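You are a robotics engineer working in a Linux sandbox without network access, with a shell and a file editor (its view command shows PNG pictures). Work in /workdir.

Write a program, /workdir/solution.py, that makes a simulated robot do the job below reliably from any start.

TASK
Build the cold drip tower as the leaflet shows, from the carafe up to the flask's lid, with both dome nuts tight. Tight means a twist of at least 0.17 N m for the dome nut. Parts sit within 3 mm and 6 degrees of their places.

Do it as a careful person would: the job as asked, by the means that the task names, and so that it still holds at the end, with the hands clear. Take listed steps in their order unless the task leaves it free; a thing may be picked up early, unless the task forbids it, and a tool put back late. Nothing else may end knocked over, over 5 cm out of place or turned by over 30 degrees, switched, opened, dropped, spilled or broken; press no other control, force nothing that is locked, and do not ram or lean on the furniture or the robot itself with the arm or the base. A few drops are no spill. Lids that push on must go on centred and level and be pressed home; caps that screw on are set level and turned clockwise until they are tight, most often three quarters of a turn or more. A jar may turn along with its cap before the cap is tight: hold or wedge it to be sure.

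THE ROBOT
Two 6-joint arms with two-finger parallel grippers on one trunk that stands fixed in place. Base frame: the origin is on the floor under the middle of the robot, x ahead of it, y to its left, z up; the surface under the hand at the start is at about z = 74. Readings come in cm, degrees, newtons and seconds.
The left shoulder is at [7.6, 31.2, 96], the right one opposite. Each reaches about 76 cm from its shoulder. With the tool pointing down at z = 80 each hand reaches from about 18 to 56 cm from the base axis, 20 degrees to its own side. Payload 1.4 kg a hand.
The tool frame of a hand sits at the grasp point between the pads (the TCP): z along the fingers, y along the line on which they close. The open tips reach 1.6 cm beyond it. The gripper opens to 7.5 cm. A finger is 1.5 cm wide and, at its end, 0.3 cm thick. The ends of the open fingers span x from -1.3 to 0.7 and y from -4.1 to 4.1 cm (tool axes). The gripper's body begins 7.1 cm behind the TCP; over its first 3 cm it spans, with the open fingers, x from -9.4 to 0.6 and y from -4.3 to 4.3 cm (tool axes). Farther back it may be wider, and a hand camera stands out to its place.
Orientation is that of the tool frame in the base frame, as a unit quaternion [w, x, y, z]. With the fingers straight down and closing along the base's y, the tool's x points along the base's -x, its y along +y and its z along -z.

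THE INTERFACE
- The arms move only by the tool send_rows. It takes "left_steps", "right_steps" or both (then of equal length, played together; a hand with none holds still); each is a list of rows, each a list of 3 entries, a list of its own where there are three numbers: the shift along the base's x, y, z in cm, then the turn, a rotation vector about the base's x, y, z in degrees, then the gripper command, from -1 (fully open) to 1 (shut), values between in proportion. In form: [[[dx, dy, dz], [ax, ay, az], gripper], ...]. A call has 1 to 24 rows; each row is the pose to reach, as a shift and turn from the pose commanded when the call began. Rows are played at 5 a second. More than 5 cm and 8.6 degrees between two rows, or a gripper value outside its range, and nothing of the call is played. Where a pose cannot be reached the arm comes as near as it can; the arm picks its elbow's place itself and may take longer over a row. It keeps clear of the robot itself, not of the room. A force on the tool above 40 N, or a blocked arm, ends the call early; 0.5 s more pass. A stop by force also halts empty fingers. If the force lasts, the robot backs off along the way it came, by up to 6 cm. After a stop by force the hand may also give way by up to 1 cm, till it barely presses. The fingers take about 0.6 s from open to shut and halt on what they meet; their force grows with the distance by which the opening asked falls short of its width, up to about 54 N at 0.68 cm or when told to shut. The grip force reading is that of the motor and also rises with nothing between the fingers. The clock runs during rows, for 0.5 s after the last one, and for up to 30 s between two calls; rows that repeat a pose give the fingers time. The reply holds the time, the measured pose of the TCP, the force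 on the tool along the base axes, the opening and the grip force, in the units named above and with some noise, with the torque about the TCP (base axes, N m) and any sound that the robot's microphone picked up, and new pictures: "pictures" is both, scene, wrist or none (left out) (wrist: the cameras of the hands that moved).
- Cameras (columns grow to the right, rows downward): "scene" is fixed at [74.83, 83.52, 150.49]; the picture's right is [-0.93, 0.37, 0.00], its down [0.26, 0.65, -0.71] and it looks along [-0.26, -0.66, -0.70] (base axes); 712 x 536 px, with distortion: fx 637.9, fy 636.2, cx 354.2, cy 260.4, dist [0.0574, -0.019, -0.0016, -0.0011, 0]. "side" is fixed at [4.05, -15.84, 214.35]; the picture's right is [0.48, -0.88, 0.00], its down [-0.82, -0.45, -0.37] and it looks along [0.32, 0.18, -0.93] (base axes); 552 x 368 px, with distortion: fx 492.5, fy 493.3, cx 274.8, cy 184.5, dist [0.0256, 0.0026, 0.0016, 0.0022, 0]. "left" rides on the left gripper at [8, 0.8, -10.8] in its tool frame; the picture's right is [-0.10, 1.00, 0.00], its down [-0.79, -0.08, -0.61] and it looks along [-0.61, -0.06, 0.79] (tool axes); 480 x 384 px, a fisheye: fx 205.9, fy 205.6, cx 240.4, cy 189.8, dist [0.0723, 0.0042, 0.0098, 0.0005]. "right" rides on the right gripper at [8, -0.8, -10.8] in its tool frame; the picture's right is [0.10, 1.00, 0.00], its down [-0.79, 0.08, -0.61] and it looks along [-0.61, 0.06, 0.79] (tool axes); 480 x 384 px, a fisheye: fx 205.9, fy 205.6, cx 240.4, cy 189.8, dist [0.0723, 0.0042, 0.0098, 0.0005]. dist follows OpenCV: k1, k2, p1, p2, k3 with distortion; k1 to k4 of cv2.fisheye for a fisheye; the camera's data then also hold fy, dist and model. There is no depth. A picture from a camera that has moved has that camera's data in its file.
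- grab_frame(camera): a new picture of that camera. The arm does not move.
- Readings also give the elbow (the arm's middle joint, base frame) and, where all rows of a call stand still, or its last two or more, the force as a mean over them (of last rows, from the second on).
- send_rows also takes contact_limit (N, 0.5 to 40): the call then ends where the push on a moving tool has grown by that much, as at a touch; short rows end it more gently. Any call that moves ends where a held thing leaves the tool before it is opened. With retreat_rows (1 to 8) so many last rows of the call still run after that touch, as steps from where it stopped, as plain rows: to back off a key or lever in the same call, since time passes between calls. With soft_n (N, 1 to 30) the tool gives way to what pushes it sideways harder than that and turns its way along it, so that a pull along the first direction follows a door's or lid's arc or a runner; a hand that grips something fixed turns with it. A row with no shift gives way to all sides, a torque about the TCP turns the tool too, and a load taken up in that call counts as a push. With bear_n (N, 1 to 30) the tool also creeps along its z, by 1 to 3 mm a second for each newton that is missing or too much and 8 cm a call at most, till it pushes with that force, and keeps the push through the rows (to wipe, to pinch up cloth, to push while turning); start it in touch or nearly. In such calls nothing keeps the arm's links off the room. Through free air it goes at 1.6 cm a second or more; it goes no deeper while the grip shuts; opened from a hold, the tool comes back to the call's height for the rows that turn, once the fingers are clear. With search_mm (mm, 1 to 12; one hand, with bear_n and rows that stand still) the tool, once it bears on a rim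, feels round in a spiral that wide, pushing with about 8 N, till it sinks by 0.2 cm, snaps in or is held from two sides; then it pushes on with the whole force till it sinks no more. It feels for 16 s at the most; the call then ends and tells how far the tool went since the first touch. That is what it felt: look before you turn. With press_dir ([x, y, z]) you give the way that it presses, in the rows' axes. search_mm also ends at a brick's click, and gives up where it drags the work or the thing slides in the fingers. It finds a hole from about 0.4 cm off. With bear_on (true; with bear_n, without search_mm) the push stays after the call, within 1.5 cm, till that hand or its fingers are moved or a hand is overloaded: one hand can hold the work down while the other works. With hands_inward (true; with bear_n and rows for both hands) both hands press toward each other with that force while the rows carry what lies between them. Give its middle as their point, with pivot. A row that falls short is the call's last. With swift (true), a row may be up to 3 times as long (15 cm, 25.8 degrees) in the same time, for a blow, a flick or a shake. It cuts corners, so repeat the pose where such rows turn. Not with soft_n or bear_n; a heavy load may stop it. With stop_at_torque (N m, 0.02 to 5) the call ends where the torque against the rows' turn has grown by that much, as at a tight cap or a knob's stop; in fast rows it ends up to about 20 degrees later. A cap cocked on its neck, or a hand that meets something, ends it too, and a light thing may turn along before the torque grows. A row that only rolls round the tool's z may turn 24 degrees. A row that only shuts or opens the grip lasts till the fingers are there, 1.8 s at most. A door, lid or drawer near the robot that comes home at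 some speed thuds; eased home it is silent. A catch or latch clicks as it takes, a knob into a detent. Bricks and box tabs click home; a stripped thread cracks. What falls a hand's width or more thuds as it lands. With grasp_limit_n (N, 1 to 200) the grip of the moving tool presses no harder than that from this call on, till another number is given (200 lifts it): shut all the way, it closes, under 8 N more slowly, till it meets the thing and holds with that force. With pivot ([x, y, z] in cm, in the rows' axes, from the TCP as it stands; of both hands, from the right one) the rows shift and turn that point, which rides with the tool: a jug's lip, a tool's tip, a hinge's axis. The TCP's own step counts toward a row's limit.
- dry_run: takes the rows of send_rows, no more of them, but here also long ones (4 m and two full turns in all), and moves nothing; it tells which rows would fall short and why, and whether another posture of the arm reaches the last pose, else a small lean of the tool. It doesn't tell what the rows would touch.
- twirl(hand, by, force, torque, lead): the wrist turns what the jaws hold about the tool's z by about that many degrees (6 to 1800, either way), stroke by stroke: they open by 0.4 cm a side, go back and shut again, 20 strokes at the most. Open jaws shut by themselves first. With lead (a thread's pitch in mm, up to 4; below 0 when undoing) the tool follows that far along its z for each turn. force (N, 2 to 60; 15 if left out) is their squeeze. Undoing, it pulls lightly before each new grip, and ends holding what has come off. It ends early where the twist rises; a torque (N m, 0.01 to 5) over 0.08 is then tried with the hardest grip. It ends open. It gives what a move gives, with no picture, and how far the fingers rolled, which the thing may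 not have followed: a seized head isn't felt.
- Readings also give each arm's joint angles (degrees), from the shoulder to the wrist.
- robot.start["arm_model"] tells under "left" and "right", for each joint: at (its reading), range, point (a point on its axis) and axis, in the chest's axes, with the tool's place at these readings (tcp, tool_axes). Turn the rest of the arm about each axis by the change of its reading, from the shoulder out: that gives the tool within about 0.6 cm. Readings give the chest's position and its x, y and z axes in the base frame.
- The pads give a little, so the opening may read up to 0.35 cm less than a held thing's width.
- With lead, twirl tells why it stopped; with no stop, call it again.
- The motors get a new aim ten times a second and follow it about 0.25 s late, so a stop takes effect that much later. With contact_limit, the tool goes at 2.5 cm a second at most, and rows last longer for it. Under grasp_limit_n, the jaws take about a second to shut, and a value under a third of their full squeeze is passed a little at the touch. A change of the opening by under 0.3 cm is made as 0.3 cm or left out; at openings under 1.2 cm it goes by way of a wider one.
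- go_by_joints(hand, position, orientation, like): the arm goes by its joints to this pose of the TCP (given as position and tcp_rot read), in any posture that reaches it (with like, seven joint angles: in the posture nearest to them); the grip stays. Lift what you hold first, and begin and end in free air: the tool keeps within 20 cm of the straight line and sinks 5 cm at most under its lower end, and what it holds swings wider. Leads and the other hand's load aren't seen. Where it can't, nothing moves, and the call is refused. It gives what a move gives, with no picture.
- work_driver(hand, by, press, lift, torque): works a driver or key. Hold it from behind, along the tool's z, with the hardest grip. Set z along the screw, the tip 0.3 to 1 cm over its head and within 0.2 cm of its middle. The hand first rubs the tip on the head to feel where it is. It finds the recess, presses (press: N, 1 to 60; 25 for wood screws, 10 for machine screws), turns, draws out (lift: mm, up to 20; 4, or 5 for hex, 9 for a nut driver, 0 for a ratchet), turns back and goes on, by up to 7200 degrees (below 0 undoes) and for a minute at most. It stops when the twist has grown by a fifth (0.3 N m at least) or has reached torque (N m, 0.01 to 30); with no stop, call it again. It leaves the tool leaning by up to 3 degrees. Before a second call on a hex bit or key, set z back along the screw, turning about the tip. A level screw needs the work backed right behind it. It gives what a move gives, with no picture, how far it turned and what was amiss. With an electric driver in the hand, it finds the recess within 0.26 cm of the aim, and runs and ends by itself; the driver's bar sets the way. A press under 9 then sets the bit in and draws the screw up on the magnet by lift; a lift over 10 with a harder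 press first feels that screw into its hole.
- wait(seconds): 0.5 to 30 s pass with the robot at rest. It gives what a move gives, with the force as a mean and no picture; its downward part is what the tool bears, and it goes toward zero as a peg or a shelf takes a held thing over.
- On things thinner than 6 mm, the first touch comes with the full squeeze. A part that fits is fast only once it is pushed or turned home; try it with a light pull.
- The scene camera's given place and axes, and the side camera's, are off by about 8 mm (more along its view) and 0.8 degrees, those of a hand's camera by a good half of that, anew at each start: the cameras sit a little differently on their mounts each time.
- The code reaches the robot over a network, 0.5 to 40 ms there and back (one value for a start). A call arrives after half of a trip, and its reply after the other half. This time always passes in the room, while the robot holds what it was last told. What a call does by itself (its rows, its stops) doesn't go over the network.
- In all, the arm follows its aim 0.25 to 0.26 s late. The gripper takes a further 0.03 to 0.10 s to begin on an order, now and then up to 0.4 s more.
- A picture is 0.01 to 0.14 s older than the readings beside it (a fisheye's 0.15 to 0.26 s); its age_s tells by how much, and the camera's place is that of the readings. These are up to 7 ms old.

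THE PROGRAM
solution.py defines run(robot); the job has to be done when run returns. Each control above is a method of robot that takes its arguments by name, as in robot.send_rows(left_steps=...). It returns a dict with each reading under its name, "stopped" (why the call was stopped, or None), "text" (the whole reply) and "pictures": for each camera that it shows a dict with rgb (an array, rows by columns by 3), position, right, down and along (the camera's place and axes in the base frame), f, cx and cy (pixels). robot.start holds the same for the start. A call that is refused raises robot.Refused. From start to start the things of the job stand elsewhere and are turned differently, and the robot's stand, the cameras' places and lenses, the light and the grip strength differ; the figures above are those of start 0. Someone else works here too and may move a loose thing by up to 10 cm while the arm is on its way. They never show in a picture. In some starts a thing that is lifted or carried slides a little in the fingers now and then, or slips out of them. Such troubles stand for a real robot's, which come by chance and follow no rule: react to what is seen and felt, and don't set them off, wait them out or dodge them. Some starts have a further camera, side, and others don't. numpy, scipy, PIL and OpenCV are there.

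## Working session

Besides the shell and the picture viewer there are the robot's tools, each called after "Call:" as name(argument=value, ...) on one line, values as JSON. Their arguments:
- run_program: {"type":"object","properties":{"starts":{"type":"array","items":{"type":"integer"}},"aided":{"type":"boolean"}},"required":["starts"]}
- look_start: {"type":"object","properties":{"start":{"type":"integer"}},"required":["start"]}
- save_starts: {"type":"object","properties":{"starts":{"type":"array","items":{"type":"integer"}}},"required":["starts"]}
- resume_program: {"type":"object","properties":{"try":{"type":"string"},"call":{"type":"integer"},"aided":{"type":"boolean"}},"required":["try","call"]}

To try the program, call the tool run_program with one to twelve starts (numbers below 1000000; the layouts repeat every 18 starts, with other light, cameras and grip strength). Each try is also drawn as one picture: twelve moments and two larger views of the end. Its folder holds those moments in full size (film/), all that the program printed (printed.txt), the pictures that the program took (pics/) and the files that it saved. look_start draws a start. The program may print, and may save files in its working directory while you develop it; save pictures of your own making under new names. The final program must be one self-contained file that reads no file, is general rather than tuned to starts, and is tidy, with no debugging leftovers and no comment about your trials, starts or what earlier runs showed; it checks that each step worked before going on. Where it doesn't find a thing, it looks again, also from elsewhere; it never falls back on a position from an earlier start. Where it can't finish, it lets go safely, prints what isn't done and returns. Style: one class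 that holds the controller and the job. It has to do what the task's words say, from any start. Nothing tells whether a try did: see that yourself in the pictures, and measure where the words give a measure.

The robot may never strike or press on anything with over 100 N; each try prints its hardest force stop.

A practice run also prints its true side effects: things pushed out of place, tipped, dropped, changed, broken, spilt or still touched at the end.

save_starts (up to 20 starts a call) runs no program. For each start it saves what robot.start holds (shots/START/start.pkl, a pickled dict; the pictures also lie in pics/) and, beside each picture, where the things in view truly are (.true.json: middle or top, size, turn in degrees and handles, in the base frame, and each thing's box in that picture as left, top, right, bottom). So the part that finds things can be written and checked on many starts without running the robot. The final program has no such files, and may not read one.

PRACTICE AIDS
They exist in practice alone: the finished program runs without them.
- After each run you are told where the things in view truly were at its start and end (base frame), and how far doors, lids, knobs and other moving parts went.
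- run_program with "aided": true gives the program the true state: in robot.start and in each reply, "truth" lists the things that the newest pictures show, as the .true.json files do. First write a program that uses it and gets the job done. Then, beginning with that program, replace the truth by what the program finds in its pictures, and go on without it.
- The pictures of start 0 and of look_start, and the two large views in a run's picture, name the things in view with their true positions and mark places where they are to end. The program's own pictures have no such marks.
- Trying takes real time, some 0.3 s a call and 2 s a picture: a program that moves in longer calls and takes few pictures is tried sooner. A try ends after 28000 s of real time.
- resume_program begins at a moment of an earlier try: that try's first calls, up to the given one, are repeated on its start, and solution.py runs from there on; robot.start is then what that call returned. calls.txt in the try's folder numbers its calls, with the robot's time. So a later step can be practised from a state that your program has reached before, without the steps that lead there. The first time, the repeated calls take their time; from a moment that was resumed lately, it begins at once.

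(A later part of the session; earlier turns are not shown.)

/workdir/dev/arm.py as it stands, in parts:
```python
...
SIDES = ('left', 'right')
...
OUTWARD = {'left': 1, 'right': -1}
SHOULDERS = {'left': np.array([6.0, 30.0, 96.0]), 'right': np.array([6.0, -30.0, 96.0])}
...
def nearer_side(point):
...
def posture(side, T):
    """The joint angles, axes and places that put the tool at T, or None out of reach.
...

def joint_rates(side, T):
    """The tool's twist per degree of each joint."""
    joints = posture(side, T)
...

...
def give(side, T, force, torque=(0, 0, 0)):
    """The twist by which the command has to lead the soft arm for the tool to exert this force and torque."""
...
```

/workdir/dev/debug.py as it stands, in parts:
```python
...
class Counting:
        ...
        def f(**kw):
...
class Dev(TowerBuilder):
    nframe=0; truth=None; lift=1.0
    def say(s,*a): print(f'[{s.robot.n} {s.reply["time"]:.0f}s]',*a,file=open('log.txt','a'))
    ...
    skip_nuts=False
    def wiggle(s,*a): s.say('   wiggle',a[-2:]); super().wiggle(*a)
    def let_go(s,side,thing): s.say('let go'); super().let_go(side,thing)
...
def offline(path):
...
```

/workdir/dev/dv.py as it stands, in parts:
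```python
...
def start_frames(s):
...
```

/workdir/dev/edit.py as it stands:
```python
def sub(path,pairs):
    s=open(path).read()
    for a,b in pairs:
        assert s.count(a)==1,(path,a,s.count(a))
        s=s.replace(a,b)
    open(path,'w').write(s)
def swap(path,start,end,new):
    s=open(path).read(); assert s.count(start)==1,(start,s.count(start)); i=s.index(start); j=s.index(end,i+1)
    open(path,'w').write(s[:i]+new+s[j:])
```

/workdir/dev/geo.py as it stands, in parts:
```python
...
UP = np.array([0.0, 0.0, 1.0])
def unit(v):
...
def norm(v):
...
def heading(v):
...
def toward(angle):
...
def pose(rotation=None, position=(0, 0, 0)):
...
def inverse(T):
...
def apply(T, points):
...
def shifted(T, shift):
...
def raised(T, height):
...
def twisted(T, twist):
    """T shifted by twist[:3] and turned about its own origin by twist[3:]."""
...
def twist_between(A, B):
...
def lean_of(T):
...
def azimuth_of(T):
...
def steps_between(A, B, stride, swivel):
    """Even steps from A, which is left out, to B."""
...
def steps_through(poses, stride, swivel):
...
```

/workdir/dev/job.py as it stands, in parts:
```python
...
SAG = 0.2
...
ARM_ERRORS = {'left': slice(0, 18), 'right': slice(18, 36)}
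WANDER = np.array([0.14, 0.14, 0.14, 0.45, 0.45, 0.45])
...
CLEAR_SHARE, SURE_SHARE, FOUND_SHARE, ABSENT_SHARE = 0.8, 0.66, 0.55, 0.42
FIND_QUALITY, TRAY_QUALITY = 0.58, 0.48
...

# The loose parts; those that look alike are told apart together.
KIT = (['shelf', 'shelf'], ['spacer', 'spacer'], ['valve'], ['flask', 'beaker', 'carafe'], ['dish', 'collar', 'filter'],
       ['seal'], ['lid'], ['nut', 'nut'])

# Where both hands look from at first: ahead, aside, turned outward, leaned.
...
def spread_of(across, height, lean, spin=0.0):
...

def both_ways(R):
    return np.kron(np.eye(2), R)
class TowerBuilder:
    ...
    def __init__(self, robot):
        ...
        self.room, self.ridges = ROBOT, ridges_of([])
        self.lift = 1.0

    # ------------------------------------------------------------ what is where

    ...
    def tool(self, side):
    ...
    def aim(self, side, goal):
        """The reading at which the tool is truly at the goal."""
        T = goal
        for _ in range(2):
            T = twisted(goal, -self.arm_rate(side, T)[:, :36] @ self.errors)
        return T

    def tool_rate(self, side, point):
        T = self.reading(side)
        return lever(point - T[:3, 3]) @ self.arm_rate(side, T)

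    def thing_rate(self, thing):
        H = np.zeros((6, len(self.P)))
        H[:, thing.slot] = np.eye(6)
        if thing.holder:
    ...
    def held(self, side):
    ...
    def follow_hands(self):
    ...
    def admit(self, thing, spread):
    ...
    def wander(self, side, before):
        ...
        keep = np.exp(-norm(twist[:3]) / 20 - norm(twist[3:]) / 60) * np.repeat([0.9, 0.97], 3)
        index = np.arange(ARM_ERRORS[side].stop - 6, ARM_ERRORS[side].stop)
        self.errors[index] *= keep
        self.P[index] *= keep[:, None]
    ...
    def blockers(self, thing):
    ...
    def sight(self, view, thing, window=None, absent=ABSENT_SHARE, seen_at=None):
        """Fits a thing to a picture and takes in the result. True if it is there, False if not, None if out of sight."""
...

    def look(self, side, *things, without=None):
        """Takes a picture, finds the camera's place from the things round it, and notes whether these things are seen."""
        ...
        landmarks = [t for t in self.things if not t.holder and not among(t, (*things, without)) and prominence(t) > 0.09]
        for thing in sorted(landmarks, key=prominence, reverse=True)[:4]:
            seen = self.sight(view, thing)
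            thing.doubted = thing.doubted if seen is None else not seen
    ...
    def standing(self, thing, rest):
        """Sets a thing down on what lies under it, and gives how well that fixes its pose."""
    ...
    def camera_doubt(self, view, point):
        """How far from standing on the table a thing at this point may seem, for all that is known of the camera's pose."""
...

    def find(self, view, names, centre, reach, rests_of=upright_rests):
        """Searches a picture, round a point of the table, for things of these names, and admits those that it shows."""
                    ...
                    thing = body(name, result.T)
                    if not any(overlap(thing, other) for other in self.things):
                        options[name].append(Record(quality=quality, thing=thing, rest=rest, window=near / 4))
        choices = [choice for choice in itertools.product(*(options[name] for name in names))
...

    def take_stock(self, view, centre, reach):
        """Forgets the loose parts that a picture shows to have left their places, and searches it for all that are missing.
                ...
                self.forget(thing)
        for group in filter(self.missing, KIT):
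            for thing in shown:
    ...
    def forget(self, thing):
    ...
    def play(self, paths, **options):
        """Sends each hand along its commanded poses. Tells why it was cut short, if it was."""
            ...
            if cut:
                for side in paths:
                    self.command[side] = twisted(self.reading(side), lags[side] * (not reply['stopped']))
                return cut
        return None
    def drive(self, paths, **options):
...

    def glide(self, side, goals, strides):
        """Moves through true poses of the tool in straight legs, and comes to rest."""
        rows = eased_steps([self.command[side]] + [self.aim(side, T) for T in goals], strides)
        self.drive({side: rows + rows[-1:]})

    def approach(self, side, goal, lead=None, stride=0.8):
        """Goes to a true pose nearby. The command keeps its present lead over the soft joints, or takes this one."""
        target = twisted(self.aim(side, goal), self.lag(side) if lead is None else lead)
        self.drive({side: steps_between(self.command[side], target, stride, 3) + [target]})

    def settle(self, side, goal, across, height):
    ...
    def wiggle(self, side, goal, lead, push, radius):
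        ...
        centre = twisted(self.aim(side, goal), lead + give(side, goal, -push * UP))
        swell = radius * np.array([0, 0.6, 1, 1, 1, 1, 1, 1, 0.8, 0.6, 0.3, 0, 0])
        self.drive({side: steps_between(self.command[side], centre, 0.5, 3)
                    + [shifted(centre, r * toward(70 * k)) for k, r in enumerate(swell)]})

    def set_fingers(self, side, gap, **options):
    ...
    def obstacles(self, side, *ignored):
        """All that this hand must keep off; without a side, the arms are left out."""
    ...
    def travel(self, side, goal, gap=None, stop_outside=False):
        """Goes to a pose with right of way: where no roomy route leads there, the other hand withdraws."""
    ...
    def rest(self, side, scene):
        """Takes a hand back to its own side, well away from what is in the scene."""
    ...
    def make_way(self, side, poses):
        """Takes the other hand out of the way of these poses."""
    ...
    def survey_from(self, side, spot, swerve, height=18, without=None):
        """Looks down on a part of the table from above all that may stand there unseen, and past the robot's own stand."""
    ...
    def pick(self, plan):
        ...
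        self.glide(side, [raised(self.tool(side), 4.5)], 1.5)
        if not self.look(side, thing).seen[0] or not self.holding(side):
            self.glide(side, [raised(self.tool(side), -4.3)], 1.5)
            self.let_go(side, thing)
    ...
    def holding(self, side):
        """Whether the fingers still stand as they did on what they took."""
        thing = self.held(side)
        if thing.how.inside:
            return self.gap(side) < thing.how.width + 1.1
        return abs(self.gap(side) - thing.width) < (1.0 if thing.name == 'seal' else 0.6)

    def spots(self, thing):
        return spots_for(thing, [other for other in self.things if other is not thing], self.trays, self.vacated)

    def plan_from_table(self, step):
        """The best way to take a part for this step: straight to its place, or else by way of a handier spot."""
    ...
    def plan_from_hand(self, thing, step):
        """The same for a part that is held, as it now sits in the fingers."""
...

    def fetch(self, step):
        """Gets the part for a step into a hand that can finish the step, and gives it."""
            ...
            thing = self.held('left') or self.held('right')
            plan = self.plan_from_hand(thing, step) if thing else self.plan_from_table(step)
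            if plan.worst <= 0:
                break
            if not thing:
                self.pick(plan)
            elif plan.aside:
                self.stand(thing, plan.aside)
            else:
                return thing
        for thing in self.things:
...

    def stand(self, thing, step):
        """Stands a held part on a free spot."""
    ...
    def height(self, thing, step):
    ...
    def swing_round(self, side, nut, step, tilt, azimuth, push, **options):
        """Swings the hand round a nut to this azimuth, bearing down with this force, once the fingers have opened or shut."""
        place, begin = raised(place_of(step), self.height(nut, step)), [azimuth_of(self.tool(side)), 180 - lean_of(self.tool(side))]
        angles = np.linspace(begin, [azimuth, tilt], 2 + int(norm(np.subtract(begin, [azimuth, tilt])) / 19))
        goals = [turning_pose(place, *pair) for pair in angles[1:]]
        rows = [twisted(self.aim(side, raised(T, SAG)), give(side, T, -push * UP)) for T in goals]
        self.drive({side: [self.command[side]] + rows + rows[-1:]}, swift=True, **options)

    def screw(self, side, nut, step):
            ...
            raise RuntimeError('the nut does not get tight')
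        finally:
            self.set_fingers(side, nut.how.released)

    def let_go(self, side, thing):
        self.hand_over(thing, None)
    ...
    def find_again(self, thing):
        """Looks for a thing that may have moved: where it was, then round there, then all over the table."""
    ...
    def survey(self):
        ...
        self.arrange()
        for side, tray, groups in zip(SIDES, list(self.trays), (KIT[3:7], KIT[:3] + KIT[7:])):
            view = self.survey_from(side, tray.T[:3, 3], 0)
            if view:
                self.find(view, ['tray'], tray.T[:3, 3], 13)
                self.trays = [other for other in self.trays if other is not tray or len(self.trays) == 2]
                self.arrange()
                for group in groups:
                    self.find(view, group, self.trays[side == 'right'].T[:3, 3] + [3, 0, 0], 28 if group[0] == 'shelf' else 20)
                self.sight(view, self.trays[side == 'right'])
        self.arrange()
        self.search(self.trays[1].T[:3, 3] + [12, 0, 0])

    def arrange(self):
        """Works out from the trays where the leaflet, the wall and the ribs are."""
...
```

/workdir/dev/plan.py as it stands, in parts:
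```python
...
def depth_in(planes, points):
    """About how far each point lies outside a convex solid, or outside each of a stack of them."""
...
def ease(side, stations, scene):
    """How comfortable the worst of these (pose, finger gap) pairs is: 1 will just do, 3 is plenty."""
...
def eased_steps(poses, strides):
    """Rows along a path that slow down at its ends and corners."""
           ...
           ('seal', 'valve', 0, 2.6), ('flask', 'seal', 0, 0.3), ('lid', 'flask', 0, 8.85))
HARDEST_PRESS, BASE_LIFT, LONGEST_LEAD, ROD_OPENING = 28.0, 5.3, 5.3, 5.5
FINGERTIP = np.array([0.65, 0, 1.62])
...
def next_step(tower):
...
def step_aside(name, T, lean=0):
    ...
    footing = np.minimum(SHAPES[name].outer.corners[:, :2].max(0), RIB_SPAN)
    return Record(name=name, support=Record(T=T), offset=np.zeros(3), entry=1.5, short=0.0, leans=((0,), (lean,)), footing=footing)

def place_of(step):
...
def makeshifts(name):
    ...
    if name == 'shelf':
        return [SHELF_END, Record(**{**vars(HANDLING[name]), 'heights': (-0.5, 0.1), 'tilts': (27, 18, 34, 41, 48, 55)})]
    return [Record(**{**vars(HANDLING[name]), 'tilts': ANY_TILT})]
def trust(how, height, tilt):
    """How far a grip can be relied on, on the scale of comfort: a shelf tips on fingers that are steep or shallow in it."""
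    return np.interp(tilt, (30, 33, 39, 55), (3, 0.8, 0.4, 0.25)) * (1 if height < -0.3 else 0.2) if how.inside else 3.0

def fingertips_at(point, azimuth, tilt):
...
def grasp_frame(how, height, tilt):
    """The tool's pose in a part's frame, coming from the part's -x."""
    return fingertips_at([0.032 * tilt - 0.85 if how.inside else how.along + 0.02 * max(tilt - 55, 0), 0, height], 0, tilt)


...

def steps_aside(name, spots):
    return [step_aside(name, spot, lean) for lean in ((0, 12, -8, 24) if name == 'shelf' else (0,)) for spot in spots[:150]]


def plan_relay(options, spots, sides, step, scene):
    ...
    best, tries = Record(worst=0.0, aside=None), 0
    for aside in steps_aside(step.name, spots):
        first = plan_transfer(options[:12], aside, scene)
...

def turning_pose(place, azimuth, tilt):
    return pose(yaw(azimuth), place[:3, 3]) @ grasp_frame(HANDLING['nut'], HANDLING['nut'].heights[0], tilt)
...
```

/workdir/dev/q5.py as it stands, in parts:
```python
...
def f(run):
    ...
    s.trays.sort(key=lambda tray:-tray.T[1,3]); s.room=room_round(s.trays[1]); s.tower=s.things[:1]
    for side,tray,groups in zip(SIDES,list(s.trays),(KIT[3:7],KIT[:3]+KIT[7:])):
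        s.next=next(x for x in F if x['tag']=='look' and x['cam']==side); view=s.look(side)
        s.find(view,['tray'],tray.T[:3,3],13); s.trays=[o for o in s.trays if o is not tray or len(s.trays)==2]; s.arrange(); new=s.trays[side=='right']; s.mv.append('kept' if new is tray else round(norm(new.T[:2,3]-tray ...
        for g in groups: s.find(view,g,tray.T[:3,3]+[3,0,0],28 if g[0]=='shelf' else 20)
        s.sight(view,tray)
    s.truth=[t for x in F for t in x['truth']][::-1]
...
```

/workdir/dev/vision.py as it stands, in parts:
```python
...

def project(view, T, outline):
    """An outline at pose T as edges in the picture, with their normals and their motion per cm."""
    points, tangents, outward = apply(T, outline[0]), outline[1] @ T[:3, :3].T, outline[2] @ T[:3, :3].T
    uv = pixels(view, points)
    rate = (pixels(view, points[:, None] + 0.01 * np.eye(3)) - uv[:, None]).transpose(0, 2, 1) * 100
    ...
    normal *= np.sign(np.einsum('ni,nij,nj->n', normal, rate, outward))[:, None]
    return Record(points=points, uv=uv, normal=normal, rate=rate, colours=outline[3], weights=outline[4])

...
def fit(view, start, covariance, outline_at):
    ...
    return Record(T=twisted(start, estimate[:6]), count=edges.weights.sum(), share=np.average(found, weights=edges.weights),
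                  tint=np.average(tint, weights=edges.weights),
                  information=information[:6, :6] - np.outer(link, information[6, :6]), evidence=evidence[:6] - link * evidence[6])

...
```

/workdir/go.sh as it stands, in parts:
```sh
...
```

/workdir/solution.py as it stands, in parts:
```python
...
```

```bash
cd /workdir/dev; cp job.py job_050.py; cp plan.py plan_050.py; cat > e1.py <<'E'
from edit import *
sub('arm.py',[('''def joint_rates(side, T):
''','''def reachable(side, T, spare):
    """The pose T, or the nearest one with the tool leaned or drawn in that leaves the joints so many degrees to spare."""
    offset = T[:3, 3] - SHOULDERS[side]
    across = np.r_[0, 0, 0, toward(heading(offset) + 90)]
    for amount, way in itertools.product(np.arange(0, 12, 0.5), (across, -across, np.r_[-unit(offset) / 4, 0, 0, 0])):
        joints = posture(side, twisted(T, amount * way))
        if joints and joints.margin > spare:
            return twisted(T, amount * way)
    return T


def joint_rates(side, T):
''')])
sub('plan.py',[
('28.0, 5.3, 5.3, 5.5','28.0, 5.3, 4.8, 5.5'),
('''    return fingertips_at([0.032 * tilt - 0.85 if how.inside else how.along + 0.02 * max(tilt - 55, 0), 0, height], 0, tilt)
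''','''    along = how.along + np.interp(tilt, (-12, 0, 18, 30, 55, 90), (-0.85, -0.6, -0.25, 0, 0, 0.7))
    return fingertips_at([0.032 * tilt - 0.85 if how.inside else along, 0, height], 0, tilt)
'''),
('entry=1.5, short=0.0, leans=((0,), (lean,))','entry=1.5, short=0.3, leans=((0,), (lean,))'),
("'tilts': (27, 18, 34, 41, 48, 55)}","'tilts': (27, 18, 34, 41)}"),
('(30, 33, 39, 55), (3, 0.8, 0.4, 0.25))','(30, 33, 39, 45), (3, 0.8, 0.4, 0.25))'),
('''def turning_pose(place''','''def plan_rake(shelf, spots, scene):
    """The hand, its pose with the shut fingertips in a shelf's hole, and the pull that draws the shelf toward the nearest spot."""
    side, hole = nearer_side(shelf.T[:3, 3]), apply(shelf.T, 0.55 * UP)
    pull = min(((spot[:3, 3] - hole) * [1, 1, 0] for spot in spots), key=norm, default=np.zeros(3))
    pull = unit(pull) * min(norm(pull) + 1.5, 8) * (pull[0] < -1.5)
    poses = [fingertips_at(hole, heading(hole - SHOULDERS[side]), tilt) for tilt in range(36, 70, 4)]
    poses = [T for T in poses if ease(side, [(A, 0) for A in (T, raised(T, 3.5), shifted(T, pull))], scene) > 1]
    return Record(side=side, T=poses[0], pull=pull) if poses and pull.any() else None


def turning_pose(place'''),
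])
sub('job.py',[
# kit by tray
('''# The loose parts; those that look alike are told apart together.
KIT = (['shelf', 'shelf'], ['spacer', 'spacer'], ['valve'], ['flask', 'beaker', 'carafe'], ['dish', 'collar', 'filter'],
       ['seal'], ['lid'], ['nut', 'nut'])
''','''# The loose parts on each tray; those that look alike are told apart together.
LAID_OUT = {'left': [['flask', 'beaker', 'carafe'], ['dish', 'collar', 'filter'], ['seal'], ['lid']],
            'right': [['shelf', 'shelf'], ['spacer', 'spacer', 'valve', 'nut', 'nut']]}
KIT = LAID_OUT['right'] + LAID_OUT['left']
'''),
('''        self.lift = 1.0

''','''        self.lift, self.spare = 1.0, 1.0

'''),
('''                    if not any(overlap(thing, other) for other in self.things):
''','''                    if quality > options[name][0].quality and not any(overlap(thing, other) for other in self.things):
'''),
('def take_stock(self, view, centre, reach):','def take_stock(self, view, centre, reach, groups=KIT):'),
('for group in filter(self.missing, KIT):','for group in filter(self.missing, groups):'),
# locate
('''        for thing in sorted(landmarks, key=prominence, reverse=True)[:4]:
            seen''','''        landmarks = sorted(landmarks, key=prominence, reverse=True)[:4]
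        self.relocate(view, landmarks)
        for thing in landmarks:
            seen'''),
('''    def look(self, side, *things''','''    def relocate(self, view, landmarks):
        """Catches a hand that has strayed farther than the filter allows for, by the outlines of these things taken together."""
        origin = pose(None, self.tool(view.side)[:3, 3])
        outlines = [carried(inverse(origin) @ thing.T, seen_outline(view, thing, self.blockers(thing), 4.5)) for thing in landmarks]
        outline = [np.concatenate(column) for column in zip(*outlines)]
        near = outline and fit(view, origin, np.diag(WANDER ** 2), lambda T: outline)
        if near and near.count > 40 and near.share < CLEAR_SHARE:
            far = fit(view, origin, np.diag((3.5 * WANDER) ** 2), lambda T: outline)
            if far and far.share > max(near.share + 0.1, SURE_SHARE):
                stray, index = twist_between(far.T, origin), wandering(view.side)
                self.errors[index] += stray
                self.P[index, index] += WANDER ** 2 + stray ** 2 / 4
                self.follow_hands()
                view.eye = self.tool(view.side) @ self.mount[view.side]

    def look(self, side, *things'''),
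('''        index = np.arange(ARM_ERRORS[side].stop - 6, ARM_ERRORS[side].stop)
''','''        index = wandering(side)
'''),
('''def both_ways(R):''','''def wandering(side):
    return np.arange(ARM_ERRORS[side].stop - 6, ARM_ERRORS[side].stop)


def both_ways(R):'''),
# reach
('''            if cut:
                for side in paths:
''','''            self.spare = np.clip(self.spare + (1 if cut and not reply['stopped'] else -0.2), 1, 4)
            if cut:
                for side in paths:
'''),
('''    def glide(self, side, goals, strides):
        """Moves through true poses of the tool in straight legs, and comes to rest."""
        rows = eased_steps([self.command[side]] + [self.aim(side, T) for T in goals], strides)
        self.drive({side: rows + rows[-1:]})
''','''    def follow(self, side, rows):
        """Takes a hand along these commanded poses, as nearly as its joints allow, and comes to rest."""
        rows = steps_through([self.command[side]] + [reachable(side, T, self.spare) for T in rows], 4.9, 8.5)
        self.drive({side: rows + rows[-1:]})

    def glide(self, side, goals, strides):
        """Moves through true poses of the tool in straight legs."""
        self.follow(side, eased_steps([self.command[side]] + [self.aim(side, T) for T in goals], strides))
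'''),
('''        self.drive({side: steps_between(self.command[side], target, stride, 3) + [target]})
''','''        self.follow(side, steps_between(self.command[side], target, stride, 3))
'''),
('''        self.drive({side: steps_between(self.command[side], centre, 0.5, 3)
                    + [shifted(centre, r * toward(70 * k)) for k, r in enumerate(swell)]})
''','''        self.follow(side, steps_between(self.command[side], centre, 0.5, 3) + [shifted(centre, r * toward(70 * k)) for k, r in enumerate(swell)])
'''),
('0.8, 0.6, 0.3, 0, 0])','0.8, 0.6, 0.3, 0])'),
# I
('''        if not self.look(side, thing).seen[0] or not self.holding(side):
''','''        seen = self.look(side, thing).seen[0]
        if seen is False or seen is None and not thing.shape.round or not self.holding(side):
'''),
# D
('''        place, begin = raised(place_of(step), self.height(nut, step)), [azimuth_of(self.tool(side)), 180 - lean_of(self.tool(side))]
        angles = np.linspace(begin, [azimuth, tilt], 2 + int(norm(np.subtract(begin, [azimuth, tilt])) / 19))
        goals = [turning_pose(place, *pair) for pair in angles[1:]]
        rows = [twisted(self.aim(side, raised(T, SAG)), give(side, T, -push * UP)) for T in goals]
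        self.drive({side: [self.command[side]] + rows + rows[-1:]}, swift=True, **options)
''','''        for _ in range(2):
            place, begin = raised(place_of(step), self.height(nut, step)), [azimuth_of(self.tool(side)), 180 - lean_of(self.tool(side))]
            angles = np.linspace(begin, [azimuth, tilt], 2 + int(norm(np.subtract(begin, [azimuth, tilt])) / 19))
            goals = [turning_pose(place, *pair) for pair in angles[1:]]
            rows = [reachable(side, twisted(self.aim(side, raised(T, SAG)), give(side, T, -push * UP)), self.spare) for T in goals]
            cut = self.play({side: [self.command[side]] + rows + rows[-1:]}, swift=True, **options)
            if not cut or 'force' in cut or 'blocked' in cut:
                break
        if cut:
            raise RuntimeError(cut)
'''),
('''        finally:
            self.set_fingers(side, nut.how.released)
''','''        finally:
            self.fingers[side] = 1 - 2 * nut.how.released / OPEN
            self.swing_round(side, nut, step, tilt, np.clip(azimuth_of(self.tool(side)), *np.percentile([stroke.first, end], [30, 70])), 0)
'''),
# rake
('''            plan = self.plan_from_hand(thing, step) if thing else self.plan_from_table(step)
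            if plan.worst <= 0:
                break
            if not thing:
''','''            plan = self.plan_from_hand(thing, step) if thing else self.plan_from_table(step)
            if plan.worst < 0.5 and not thing and step.name == 'shelf' and self.rake():
                continue
            if plan.worst <= 0 and not thing:
                break
            if plan.worst <= 0:
                self.put_down(thing)
            elif not thing:
'''),
('''    def fetch(self, step):''','''    def rake(self):
        """Draws a shelf that lies too far off onto the ribs. False if there is none that can be drawn."""
        for shelf in [thing for thing in self.things if thing.name == 'shelf' and not among(thing, self.tower)]:
            rake = plan_rake(shelf, self.spots(shelf), self.obstacles(None, shelf))
            if rake:
                grasp = inverse(shelf.T) @ rake.T
                self.make_way(rake.side, [rake.T, shifted(rake.T, rake.pull)])
                self.travel(rake.side, raised(rake.T, 3.5), 0)
                shelf.doubted = True
                if self.look(rake.side, shelf).seen[0]:
                    self.settle(rake.side, shelf.T @ grasp, 0.4, 0.2)
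                    self.approach(rake.side, shifted(shelf.T @ grasp, rake.pull), stride=0.6)
                    self.glide(rake.side, [shifted(self.tool(rake.side), 3.5 * UP - unit(rake.pull))], 1.5)
                    shelf.T = shifted(shelf.T, rake.pull - unit(rake.pull))
                self.find_again(shelf)
                return True
        return False

    def fetch(self, step):'''),
('''    def stand(self, thing, step):''','''    def put_down(self, thing):
        """Gets rid of a held part that can't be brought to its place, on the spot where that can be done best."""
        side, scene = thing.holder, self.obstacles(None, thing)
        steps = steps_aside(thing.name, self.spots(thing)[:30], (0, 12, -12, 24, -24))
        scores = [min(seat_pose(side, thing, thing.how, thing.grip, step, scene)[0], 1) for step in steps]
        if max(scores, default=-1) < 0:
            raise RuntimeError(f'there is no place to put the {thing.name} down')
        self.stand(thing, steps[np.argmax(scores)])

    def stand(self, thing, step):'''),
('''                thing = self.held(side)
                if thing and self.holding(side):
                    scene = self.obstacles(None, thing)
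                    steps = steps_aside(thing.name, self.spots(thing)[:30])
                    for step in sorted(steps, key=lambda step: -seat_pose(side, thing, thing.how, thing.grip, step, scene)[0])[:1]:
                        self.stand(thing, step)
''','''                if self.held(side) and self.holding(side):
                    self.put_down(self.held(side))
'''),
# survey
('''        for side, tray, groups in zip(SIDES, list(self.trays), (KIT[3:7], KIT[:3] + KIT[7:])):
            view = self.survey_from(side, tray.T[:3, 3], 0)
            if view:
                self.find(view, ['tray'], tray.T[:3, 3], 13)
                self.trays = [other for other in self.trays if other is not tray or len(self.trays) == 2]
                self.arrange()
                for group in groups:
                    self.find(view, group, self.trays[side == 'right'].T[:3, 3] + [3, 0, 0], 28 if group[0] == 'shelf' else 20)
                self.sight(view, self.trays[side == 'right'])
        self.arrange()
''','''        for swerve, (k, side) in itertools.product((0, 25), enumerate(SIDES)):
            tray = self.trays[k]
            view = self.survey_from(side, tray.T[:3, 3], swerve * OUTWARD[side])
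            if view and not swerve:
                self.find(view, ['tray'], tray.T[:3, 3], 13)
                self.trays = [other for other in self.trays if other is not tray or len(self.trays) == 2]
                self.arrange()
            if view:
                self.take_stock(view, self.trays[k].T[:3, 3] + [3, 0, 0], 22, LAID_OUT[side])
                self.sight(view, self.trays[k])
        self.arrange()
'''),
])
sub('plan.py',[('''def steps_aside(name, spots):
    return [step_aside(name, spot, lean) for lean in ((0, 12, -8, 24) if name == 'shelf' else (0,)) for spot in spots[:150]]
''','''def steps_aside(name, spots, leans):
    return [step_aside(name, spot, lean) for lean in leans for spot in spots[:150]]
'''),('steps_aside(step.name, spots):',"steps_aside(step.name, spots, (0, 12, -8, 24) if step.name == 'shelf' else (0,)):")])
sub('vision.py',[('''def project(view, T, outline):''','''def carried(T, outline):
    return [apply(T, outline[0]), outline[1] @ T[:3, :3].T, outline[2] @ T[:3, :3].T, *outline[3:]]


def project(view, T, outline):'''),
('''    points, tangents, outward = apply(T, outline[0]), outline[1] @ T[:3, :3].T, outline[2] @ T[:3, :3].T
''','''    points, tangents, outward, colours, weights = carried(T, outline)
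'''),('colours=outline[3], weights=outline[4])','colours=colours, weights=weights)')])
E
python3 e1.py && cat > q8.py <<'E'
# replay of relocate on frames: prints near/far shares
from debug import *
import job,show,time
run=sys.argv[1]
for i in map(int,sys.argv[2:]):
    v=show.frame(run,i); f=v.f_; side=f['cam']
    def prom(t):
        ray=middle_of(t)-v.eye[:3,3]; return min(t.shape.size,7)/max(norm(ray),12)*(unit(ray)@v.eye[:3,2]>0.45)
    L=sorted([b for b in v.B if not b.holder and prom(b)>.09 and b.name not in('nut','filter')],key=prom,reverse=True)[:4]
    t0=time.time()
    origin=pose(None,f['tools'][side][:3,3])
    O=[carried(inverse(origin)@t.T,seen_outline(v,t,[b for b in v.B if b is not t]+v.H,4.5)) for t in L]
    ol=[np.concatenate(c) for c in zip(*O)]
    near=fit(v,origin,np.diag(WANDER**2),lambda T:ol); t1=time.time()
    o=[]
    for k in (3.5,5):
        far=fit(v,origin,np.diag((k*WANDER)**2),lambda T:ol); o+=['%.2f'%far.share,twist_between(far.T,origin)]
    print(i,side,[t.name for t in L],'n %.0f near %.2f'%(near.count,near.share),*o,'%.2f s'%(t1-t0))
E
python3 q8.py 050_start31 248 249 250 251 252 253 254 255 256 257 258 259 260 261; python3 q4.py 050_start31 251 252 253 254 258
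```

```text
248 right ['shelf', 'spacer', 'shelf', 'base'] n 302 near 0.83 0.83 [ 0.01 -0.   -0.01  0.03 -0.01  0.04] 0.83 [ 0.01 -0.   -0.01  0.02 -0.01  0.04] 0.04 s
249 left ['shelf', 'shelf', 'base', 'spacer'] n 159 near 0.89 0.91 [-0.03 -0.01  0.01  0.01 -0.05 -0.02] 0.92 [-0.05 -0.    0.02  0.01 -0.07 -0.03] 0.04 s
250 right ['shelf', 'spacer', 'base', 'shelf'] n 229 near 0.80 0.79 [-0.01  0.01 -0.02 -0.01  0.01 -0.06] 0.78 [-0.01  0.   -0.02 -0.01  0.01 -0.06] 0.04 s
251 right ['shelf', 'spacer', 'base', 'shelf'] n 228 near 0.79 0.80 [-0.07  0.21 -0.07 -0.51 -0.16  0.02] 0.80 [-0.08  0.22 -0.08 -0.52 -0.17  0.03] 0.04 s
252 right ['shelf', 'spacer', 'base', 'shelf'] n 238 near 0.53 0.72 [ 0.15 -0.31 -0.96  0.67  0.59  0.03] 0.75 [ 0.15 -0.3  -0.96  0.65  0.64 -0.08] 0.04 s
253 right ['shelf', 'spacer', 'base', 'shelf'] n 283 near 0.51 0.61 [ 0.08  0.07 -0.84 -1.1   0.37 -0.02] 0.59 [ 0.16 -0.3  -0.75 -0.02  0.51  0.05] 0.04 s
254 left ['shelf', 'shelf', 'base', 'spacer'] n 168 near 0.75 0.81 [ 0.07  0.02 -0.   -0.06  0.24  0.41] 0.82 [ 0.24 -0.1  -0.19 -0.06  0.46  0.64] 0.04 s
255 left ['shelf', 'shelf', 'base', 'beaker'] n 203 near 0.76 0.81 [ 0.03 -0.01 -0.01  0.08  0.08  0.35] 0.78 [ 0.17  0.1  -0.09 -0.52  0.47  0.02] 0.05 s
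256 left ['shelf', 'shelf', 'base', 'spacer'] n 245 near 0.83 0.83 [ 0.11 -0.02 -0.07  0.15  0.25  0.45] 0.84 [ 0.11 -0.02 -0.07  0.16  0.25  0.47] 0.04 s
257 left ['shelf', 'shelf', 'base', 'spacer'] n 250 near 0.71 0.76 [ 0.15 -0.16 -0.13  0.23  0.2   0.36] 0.78 [ 0.17 -0.15 -0.13  0.19  0.25  0.31] 0.04 s
258 right ['shelf', 'shelf', 'base', 'spacer'] n 168 near 0.64 0.65 [ 0.25 -0.22 -0.15  0.45 -0.13  0.81] 0.64 [ 0.38 -0.32 -0.16  0.49 -0.1   1.29] 0.04 s
259 left ['shelf', 'shelf', 'base', 'spacer'] n 245 near 0.82 0.82 [ 0.01  0.01  0.   -0.06  0.03 -0.01] 0.82 [ 0.01  0.01  0.   -0.05  0.03 -0.01] 0.04 s
260 right ['shelf', 'shelf', 'base', 'spacer'] n 165 near 0.68 0.68 [ 0.09  0.04 -0.14  0.14 -0.35  0.38] 0.69 [ 0.09  0.03 -0.15  0.13 -0.41  0.48] 0.04 s
261 left ['shelf', 'base', 'shelf', 'spacer'] n 243 near 0.82 0.83 [ 0.01 -0.01 -0.04  0.07  0.09 -0.14] 0.83 [ 0.01 -0.01 -0.04  0.07  0.09 -0.14] 0.04 s
251 right share 0.75 0.76 read->true [ 0.08 -1.01 -1.47 -3.86  7.22 -2.12] est->true [-0.07  0.19 -0.1  -0.37 -0.16 -0.01] q [ 28.  36.  52.  70.  50. -72.]
252 right share 0.71 0.74 read->true [-0.05 -1.31 -2.04 -4.36  8.16 -2.09] est->true [ 0.1  -0.11 -1.01 -0.2   0.39  0.26] q [ 27.  36.  51.  71.  51. -72.]
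253 right share 0.71 0.72 read->true [-0.   -1.04 -1.77 -4.09  7.47 -2.14] est->true [ 0.06 -0.03 -0.88 -0.66  0.22  0.23] q [ 27.  37.  51.  71.  51. -72.]
254 left share 0.79 0.80 read->true [ 0.08  0.95 -0.35  0.22  2.25  1.59] est->true [ 0.06  0.03 -0.01 -0.11  0.25  0.19] q [-37.  24.  59.  58.  -1.   2.]
258 right share 0.63 0.63 read->true [ 1.31 -0.9  -0.71 -1.76  6.63 -1.5 ] est->true [ 0.84 -0.17 -0.09  0.6   1.12  1.41] q [ 17.  -2.  81.  78.  53. -72.]
```

```bash
cd /workdir/dev; python3 - <<'E'
from edit import *
sub('q5.py',[("for side,tray,groups in zip(SIDES,list(s.trays),(KIT[3:7],KIT[:3]+KIT[7:])):","for side,tray in zip(SIDES,list(s.trays)):"),
("        for g in groups: s.find(view,g,tray.T[:3,3]+[3,0,0],28 if g[0]=='shelf' else 20)\n","        s.take_stock(view,tray.T[:3,3]+[3,0,0],22,LAID_OUT[side])\n")])
sub('debug.py',[("nframe=0; truth=None; lift=1.0","nframe=0; truth=None; lift=1.0; spare=1.0"),
("    def wiggle(s,*a)","""    def rake(s): s.say('RAKE'); r=super().rake(); s.say('raked',r); return r
    def put_down(s,t): s.say('PUT DOWN',t.name); super().put_down(t)
    def relocate(s,view,L):
        a=s.tool(view.side); super().relocate(view,L); d=twist_between(a,s.tool(view.side))
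        if d.any() and norm(d)>1e-6: s.say('  RELOCATE',view.side,d)
    def wiggle(s,*a)""")])
E
time python3 q5.py '047*' '048*' '050*' | cut -c1-220
```

```text
047_start0 views 2 common [-0.    0.26  0.  ] rest 0.11 max 0.71 shelf moved [0.2, 0.1] trays [0.93, 0.96] min share (0.8, 'collar') doubted [] missing []
047_start13 views 2 common [0.06 0.49 0.02] rest 0.12 max 0.60 shelf moved [0.1, 0.2] trays [1.0, 0.98] min share (0.77, 'flask') doubted [] missing []
047_start16 views 2 common [0.22 0.2  0.04] rest 0.31 max 16.75 nut moved [0.1, 6.6] trays [0.97, 0.53] min share (0.85, 'valve') doubted [] missing []
047_start4 views 2 common [ 0.03 -0.44  0.  ] rest 0.14 max 0.26 shelf moved [0.2, 3.4] trays [0.92, 0.94] min share (0.85, 'flask') doubted [] missing []
048_start31 views 2 common [0.16 0.4  0.01] rest 0.13 max 0.24 shelf moved [0.1, 0.3] trays [0.98, 0.96] min share (0.81, 'flask') doubted [] missing []
048_start34 views 2 common [ 0.07 -0.06 -0.01] rest 0.30 max 14.83 nut moved [0.2, 4.1] trays [0.98, 0.93] min share (0.8, 'base') doubted [] missing []
048_start36 views 2 common [-0.    0.35  0.01] rest 0.13 max 0.55 shelf moved [0.2, 0.4] trays [0.93, 0.83] min share (0.78, 'collar') doubted [] missing []
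048_start43 views 2 common [ 0.28 -0.18  0.01] rest 0.25 max 0.40 shelf moved [0.2, 0.3] trays [0.9, 0.9] min share (0.7, 'collar') doubted [] missing []
050_start31 views 2 common [0.14 0.43 0.01] rest 0.11 max 0.67 shelf moved [0.1, 0.3] trays [1.0, 0.98] min share (0.82, 'flask') doubted [] missing []
050_start34 views 2 common [0.16 0.03 0.01] rest 0.17 max 10.74 nut moved [0.3, 4.3] trays [0.97, 0.93] min share (0.77, 'carafe') doubted ['carafe'] missing []
050_start35 views 2 common [0.31 0.07 0.01] rest 0.21 max 0.51 shelf moved [0.1, 0.2] trays [0.94, 0.96] min share (0.81, 'flask') doubted [] missing []
050_start43 views 2 common [0.34 0.03 0.  ] rest 0.58 max 1.03 spacer moved [0.4, 0.4] trays [0.91, 0.9] min share (0.58, 'collar') doubted [] missing []
real	0m57.551s
user	1m50.858s
sys	0m2.831s
```

```bash
cd /workdir/dev; V=1 python3 q5.py '047_start16' '050_start34' | grep -E "start|nut" | cut -c1-420; python3 - <<'E'
import json
from dv import *
for t in start_frames(16)[0]['truth']: print(t['name'],t['centre'],t['yaw'],t['tilt'])
E
grep -n "look\|find" /workdir/runs/050_start34/log.txt | head -14 | cut -c1-80
```

```text
047_start16 views 2 common [0.22 0.2  0.04] rest 0.31 max 16.75 nut moved [0.1, 6.6] trays [0.97, 0.53] min share (0.85, 'valve') doubted [] missing []
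  f0 find r ['spacer', 'spacer', 'valve', 'nut', 'nut'] spac:1.00/0.9/48 spac:0.98/1.0/50 valv:0.85/0.9/47 nut:1.00/1.0/11 nut:1.00/1.0/38 spacer err[ 0.46 -0.04  0.04] lean 0.4/0 | spacer err[ 0.7  -0.21  0.05] lean 0.1/0 | valve err[ 0.58 -0.09 -0.  ] lean 0.1/0 | nut err[14.82  8.39 -0.42] lean 0.0/0 | nut err[ 0.61 -0.05 -0.02] lean 0.0/0
050_start34 views 2 common [0.16 0.03 0.01] rest 0.17 max 10.74 nut moved [0.3, 4.3] trays [0.97, 0.93] min share (0.77, 'carafe') doubted ['carafe'] missing []
  f0 find r ['spacer', 'spacer', 'valve', 'nut', 'nut'] spac:0.98/0.9/56 spac:1.00/1.0/64 valv:0.89/1.0/56 nut:1.00/0.9/40 nut:0.91/1.0/40 spacer err[-0.19 -0.08  0.04] lean 0.4/0 | spacer err[-6.47  3.24  0.04] lean 4.1/0 | valve err[-0.15 -0.05 -0.01] lean 0.1/0 | nut err[-0.11  0.07 -0.02] lean 0.0/0 | nut err[ 9.4  -5.36 -0.1 ] lean 1.0/0
drip tower base [39.9, 7.9, 87.8] 133.0 0
small carafe [42.9, 48.2, 78.7] 108.0 0
drip collar [33.4, 46.6, 75.5] -87.0 0
tower shelf [47.1, -17.1, 76.1] 85.0 2
tower shelf [38.1, -26.5, 76.0] 87.0 19
spacer tube [28.2, -14.1, 79.6] -92.0 0
spacer tube [27.6, -34.0, 79.6] -92.0 0
grounds beaker [43.3, 38.6, 78.0] -87.0 0
stem filter [33.8, 38.1, 76.7] -87.0 0
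spreader dish [34.3, 29.6, 75.2] -87.0 0
drip valve [26.4, -24.0, 76.4] -92.0 0
flask seal [24.1, 42.2, 75.5] -87.0 0
water flask [43.7, 30.1, 79.1] -87.0 0
flask lid [24.6, 33.2, 75.9] -87.0 0
dome nut [22.4, -16.4, 75.6] 88.0 0
dome nut [22.0, -31.4, 75.6] 88.0 0
1:[3 4s]   f0 find l ['base'] base:0.94/0.9/217 base err[0.34 0.06 0.  ] lean 0.
2:[3 4s]   f1 find l ['tray'] tray:0.97/1.0/39 tray [34.32 38.22] 93
3:[4 4s]   f1 find r ['tray'] tray:0.78/1.0/36 tray [ 29.36 -24.12] 88
4:[6 8s]   f2 look l base:0.95/0.9/159 
5:[6 8s]   f3 find l ['tray'] tray:0.93/0.9/67 tray [34.75 38.19] 92
6:[6 8s]   f3 find l ['flask', 'beaker', 'carafe'] flas:0.90/0.6/76 beak:0.87/0.
7:[6 8s]   f3 find l ['dish', 'collar', 'filter'] dish:1.00/0.9/61 coll:0.98/1.0
8:[6 8s]   f3 find l ['seal'] seal:1.00/1.0/45 seal err[0.16 0.02 0.03] lean 0.0
9:[6 8s]   f3 find l ['lid'] lid:0.91/1.0/89 lid err[0.13 0.   0.03] lean 0.0/0
10:[8 13s]   f3 look r base:0.85/0.8/136 flas:0.87/0.6/37 
11:[8 13s]   f4 find r ['tray'] tray:0.82/0.8/80 tray [ 33.75 -24.24] 88
12:[8 13s]   f4 find r ['shelf', 'shelf'] shel:0.96/1.0/135 shel:0.95/1.0/124 sh
13:[8 13s]   f4 find r ['spacer', 'spacer'] spac:0.96/0.9/56 spac:1.00/1.0/64 sp
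14:[8 13s]   f4 find r ['valve'] valv:0.91/1.0/56 valve err[-0.15 -0.05 -0.01] l
```

```bash
cd /workdir/dev; python3 show.py 050_start34 all 0 3 4; python3 -c "
import pickle
for i in (3,4):
    f=pickle.load(open(f'/workdir/runs/050_start34/f{i:03d}.pkl','rb')); print(f['tag'],f['cam'],f['eye'][:3,3],f['eye'][:3,2])"
```

```text
look right [ 17.29848015 -27.16361271 108.65192175] [ 0.68102862  0.23367315 -0.69397182]
look left [ 24.52248873  38.84856393 105.09799801] [ 0.78725476  0.31876349 -0.52784447]
```

View /workdir/v/s.png

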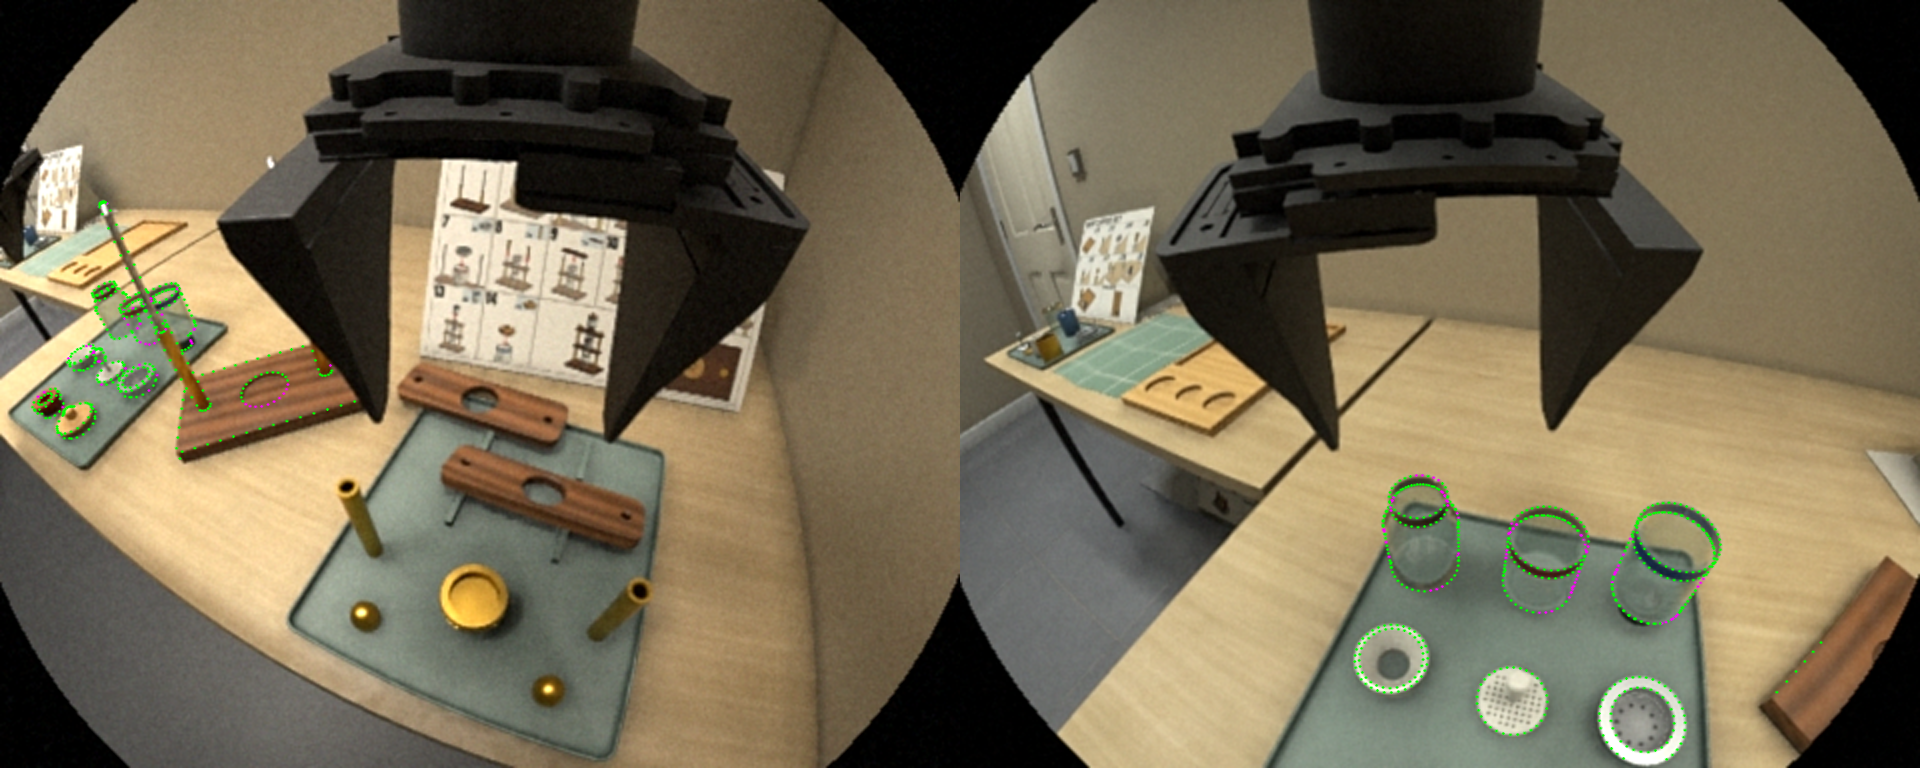

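```bash
cd /workdir/dev; python3 - <<'E'
from edit import *
swap('job.py','    def find(self, view, names','    def take_stock','''    def candidates(self, view, name, centre, reach, rests):
        """The places round a point of the table where a picture may show a thing of this name, each with its quality."""
        blockers, size = self.blockers(None), SHAPES[name].size
        step = 0.55 if size < 8 else 1.0 if name != 'tray' else 1.5
        near = spread_of(0.8, 0.6, 8, 4) if name == 'shelf' else spread_of(0.6 * step, 0.2, 1.5, 4 * (len(rests) > 1))
        cells = table_cells(centre[:2] - reach, centre[:2] + reach, step)
        free = [depth_in(solid.planes, cells + UP) > 0 for solid in self.room]
        free += [beyond(thing, cells) > 0 for thing in self.things if not thing.holder and thing.shape.round and size < 8]
        for _, T, rest in scan(view, name, rests, cells[np.all(free, 0)], step, covered(view, blockers)):
            window = near + self.camera_doubt(view, T[:3, 3])
            result = fit_thing(view, body(name, T), window, blockers)
            if result is not None and result.share > ABSENT_SHARE:
                result = fit_thing(view, body(name, result.T), window / 2, blockers)
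            if result is not None and result.count > 12 + size:
                quality = result.share * (0.4 + 0.6 * result.tint) * result.count / (result.count + 2)
                margin, thing = quality - (TRAY_QUALITY if name == 'tray' else FIND_QUALITY), body(name, result.T)
                if margin > 0 and not any(overlap(thing, other) for other in self.things):
                    yield Record(thing=thing, quality=quality, worth=margin * result.extent ** 0.4, rest=rest, window=near / 4)

    def find(self, view, names, centre, reach, rests_of=upright_rests):
        """Searches a picture for things of these names, and admits the set of them that explains it best."""
        options = {name: list(self.candidates(view, name, centre, reach, rests_of(name))) for name in set(names)}
        eye = view.eye
        clashes = {(id(a), id(b)) for a, b in itertools.product(sum(options.values(), []), repeat=2)
                   if overlap(a.thing, b.thing) or hidden(eye[:3, 3], middle_of(a.thing)[None], [b.thing])[0]}
        choices = [[]]
        for name in names:
            choices += [chosen + [a] for chosen in choices for a in options[name]
                        if not any({(id(a), id(b)), (id(b), id(a))} & clashes for b in chosen)]
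        for option in max(choices, key=lambda chosen: sum(option.worth for option in chosen)):
            thing = option.thing
            thing.T = seen_at = view.eye @ inverse(eye) @ thing.T
            self.admit(thing, self.standing(thing, option.rest))
            if not self.sight(view, thing, option.window, seen_at=seen_at):
                self.forget(thing)
            thing.doubted = option.quality < SURE_SHARE and thing.shape.size < 15

''')
sub('vision.py',[("tint=np.average(tint, weights=edges.weights),\n","tint=np.average(tint, weights=edges.weights), extent=norm(edges.uv.std(0)),\n")])
E
time python3 q5.py '047*' '048*' '050*' | cut -c1-220
```

```text
047_start0 views 2 common [-0.    0.26  0.  ] rest 0.11 max 0.71 shelf moved [0.2, 0.1] trays [0.91, 0.96] min share (0.8, 'collar') doubted [] missing []
047_start13 views 2 common [0.06 0.49 0.02] rest 0.12 max 0.60 shelf moved [0.1, 0.2] trays [1.0, 0.96] min share (0.77, 'flask') doubted [] missing []
047_start16 views 2 common [0.22 0.17 0.04] rest 0.32 max 0.74 shelf moved [0.1, 6.6] trays [0.97, 0.53] min share (0.85, 'valve') doubted [] missing []
047_start4 views 2 common [ 0.03 -0.44  0.  ] rest 0.14 max 0.23 beaker moved [0.2, 3.4] trays [0.92, 0.92] min share (0.86, 'flask') doubted [] missing []
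048_start31 views 2 common [0.16 0.4  0.01] rest 0.13 max 0.24 shelf moved [0.1, 0.3] trays [0.98, 0.96] min share (0.81, 'flask') doubted [] missing []
048_start34 views 2 common [ 0.1   0.08 -0.  ] rest 0.11 max 0.37 shelf moved [0.2, 4.1] trays [0.98, 0.88] min share (0.8, 'base') doubted [] missing []
048_start36 views 2 common [-0.    0.35  0.01] rest 0.13 max 0.55 shelf moved [0.2, 0.4] trays [0.93, 0.83] min share (0.78, 'collar') doubted [] missing []
048_start43 views 2 common [ 0.28 -0.18  0.01] rest 0.25 max 0.40 shelf moved [0.2, 0.3] trays [0.9, 0.9] min share (0.7, 'collar') doubted [] missing []
050_start31 views 2 common [0.14 0.43 0.01] rest 0.11 max 0.65 shelf moved [0.1, 0.3] trays [1.0, 0.98] min share (0.82, 'flask') doubted [] missing []
050_start34 views 2 common [ 0.12 -0.03  0.03] rest 0.08 max 0.38 shelf moved [0.3, 4.3] trays [0.97, 0.95] min share (0.77, 'carafe') doubted ['carafe'] missing []
050_start35 views 2 common [0.31 0.07 0.01] rest 0.21 max 0.49 shelf moved [0.1, 0.2] trays [0.96, 0.96] min share (0.8, 'flask') doubted [] missing []
050_start43 views 2 common [0.34 0.03 0.  ] rest 0.58 max 1.03 spacer moved [0.4, 0.4] trays [0.91, 0.92] min share (0.58, 'collar') doubted [] missing []
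real	0m55.960s
user	1m48.122s
sys	0m2.175s
```

```bash
cd /workdir/dev; cat > q7.py <<'E'
from debug import *
for p in ('050_start43/state_8','050_start31/state_8','047_start13/state_8','050_start34/state_2'):
    b=offline(f'/workdir/runs/{p}.pkl'); step=next_step(b.tower); t0=time.time()
    plan=b.plan_from_table(step); print(p,round(plan.worst,2),getattr(plan,'aside',None) and plan.aside.support.T[:3,3],'%.1f s'%(time.time()-t0))
    for sh in [t for t in b.things if t.name=='shelf' and not among(t,b.tower)]:
        r=plan_rake(sh,b.spots(sh),b.obstacles(None,sh)); print('  ',sh.T[:3,3],round(lean_of(sh.T)),r and (r.side,r.pull,round(180-lean_of(r.T))))
E
python3 q7.py; cd ..; ./go.sh '' 'b.build()'
```

```text
050_start43/state_8 -9.0 None 0.1 s
   [ 69.84 -19.34  75.24] 9 ('right', array([-5.85, -5.35, -0.  ]), 44)
050_start31/state_8 0.12 [ 55.91 -17.43  75.55] 0.9 s
   [70.42 -3.   74.99] 7 None
047_start13/state_8 0.31 [ 55.97 -17.95  75.54] 0.9 s
   [70.46 -2.91 75.  ] 6 None
050_start34/state_2 2.09 None 1.1 s
   [ 38.02 -26.53  75.38] 20 None
   [ 47.25 -17.12  75.43] 2 None
```

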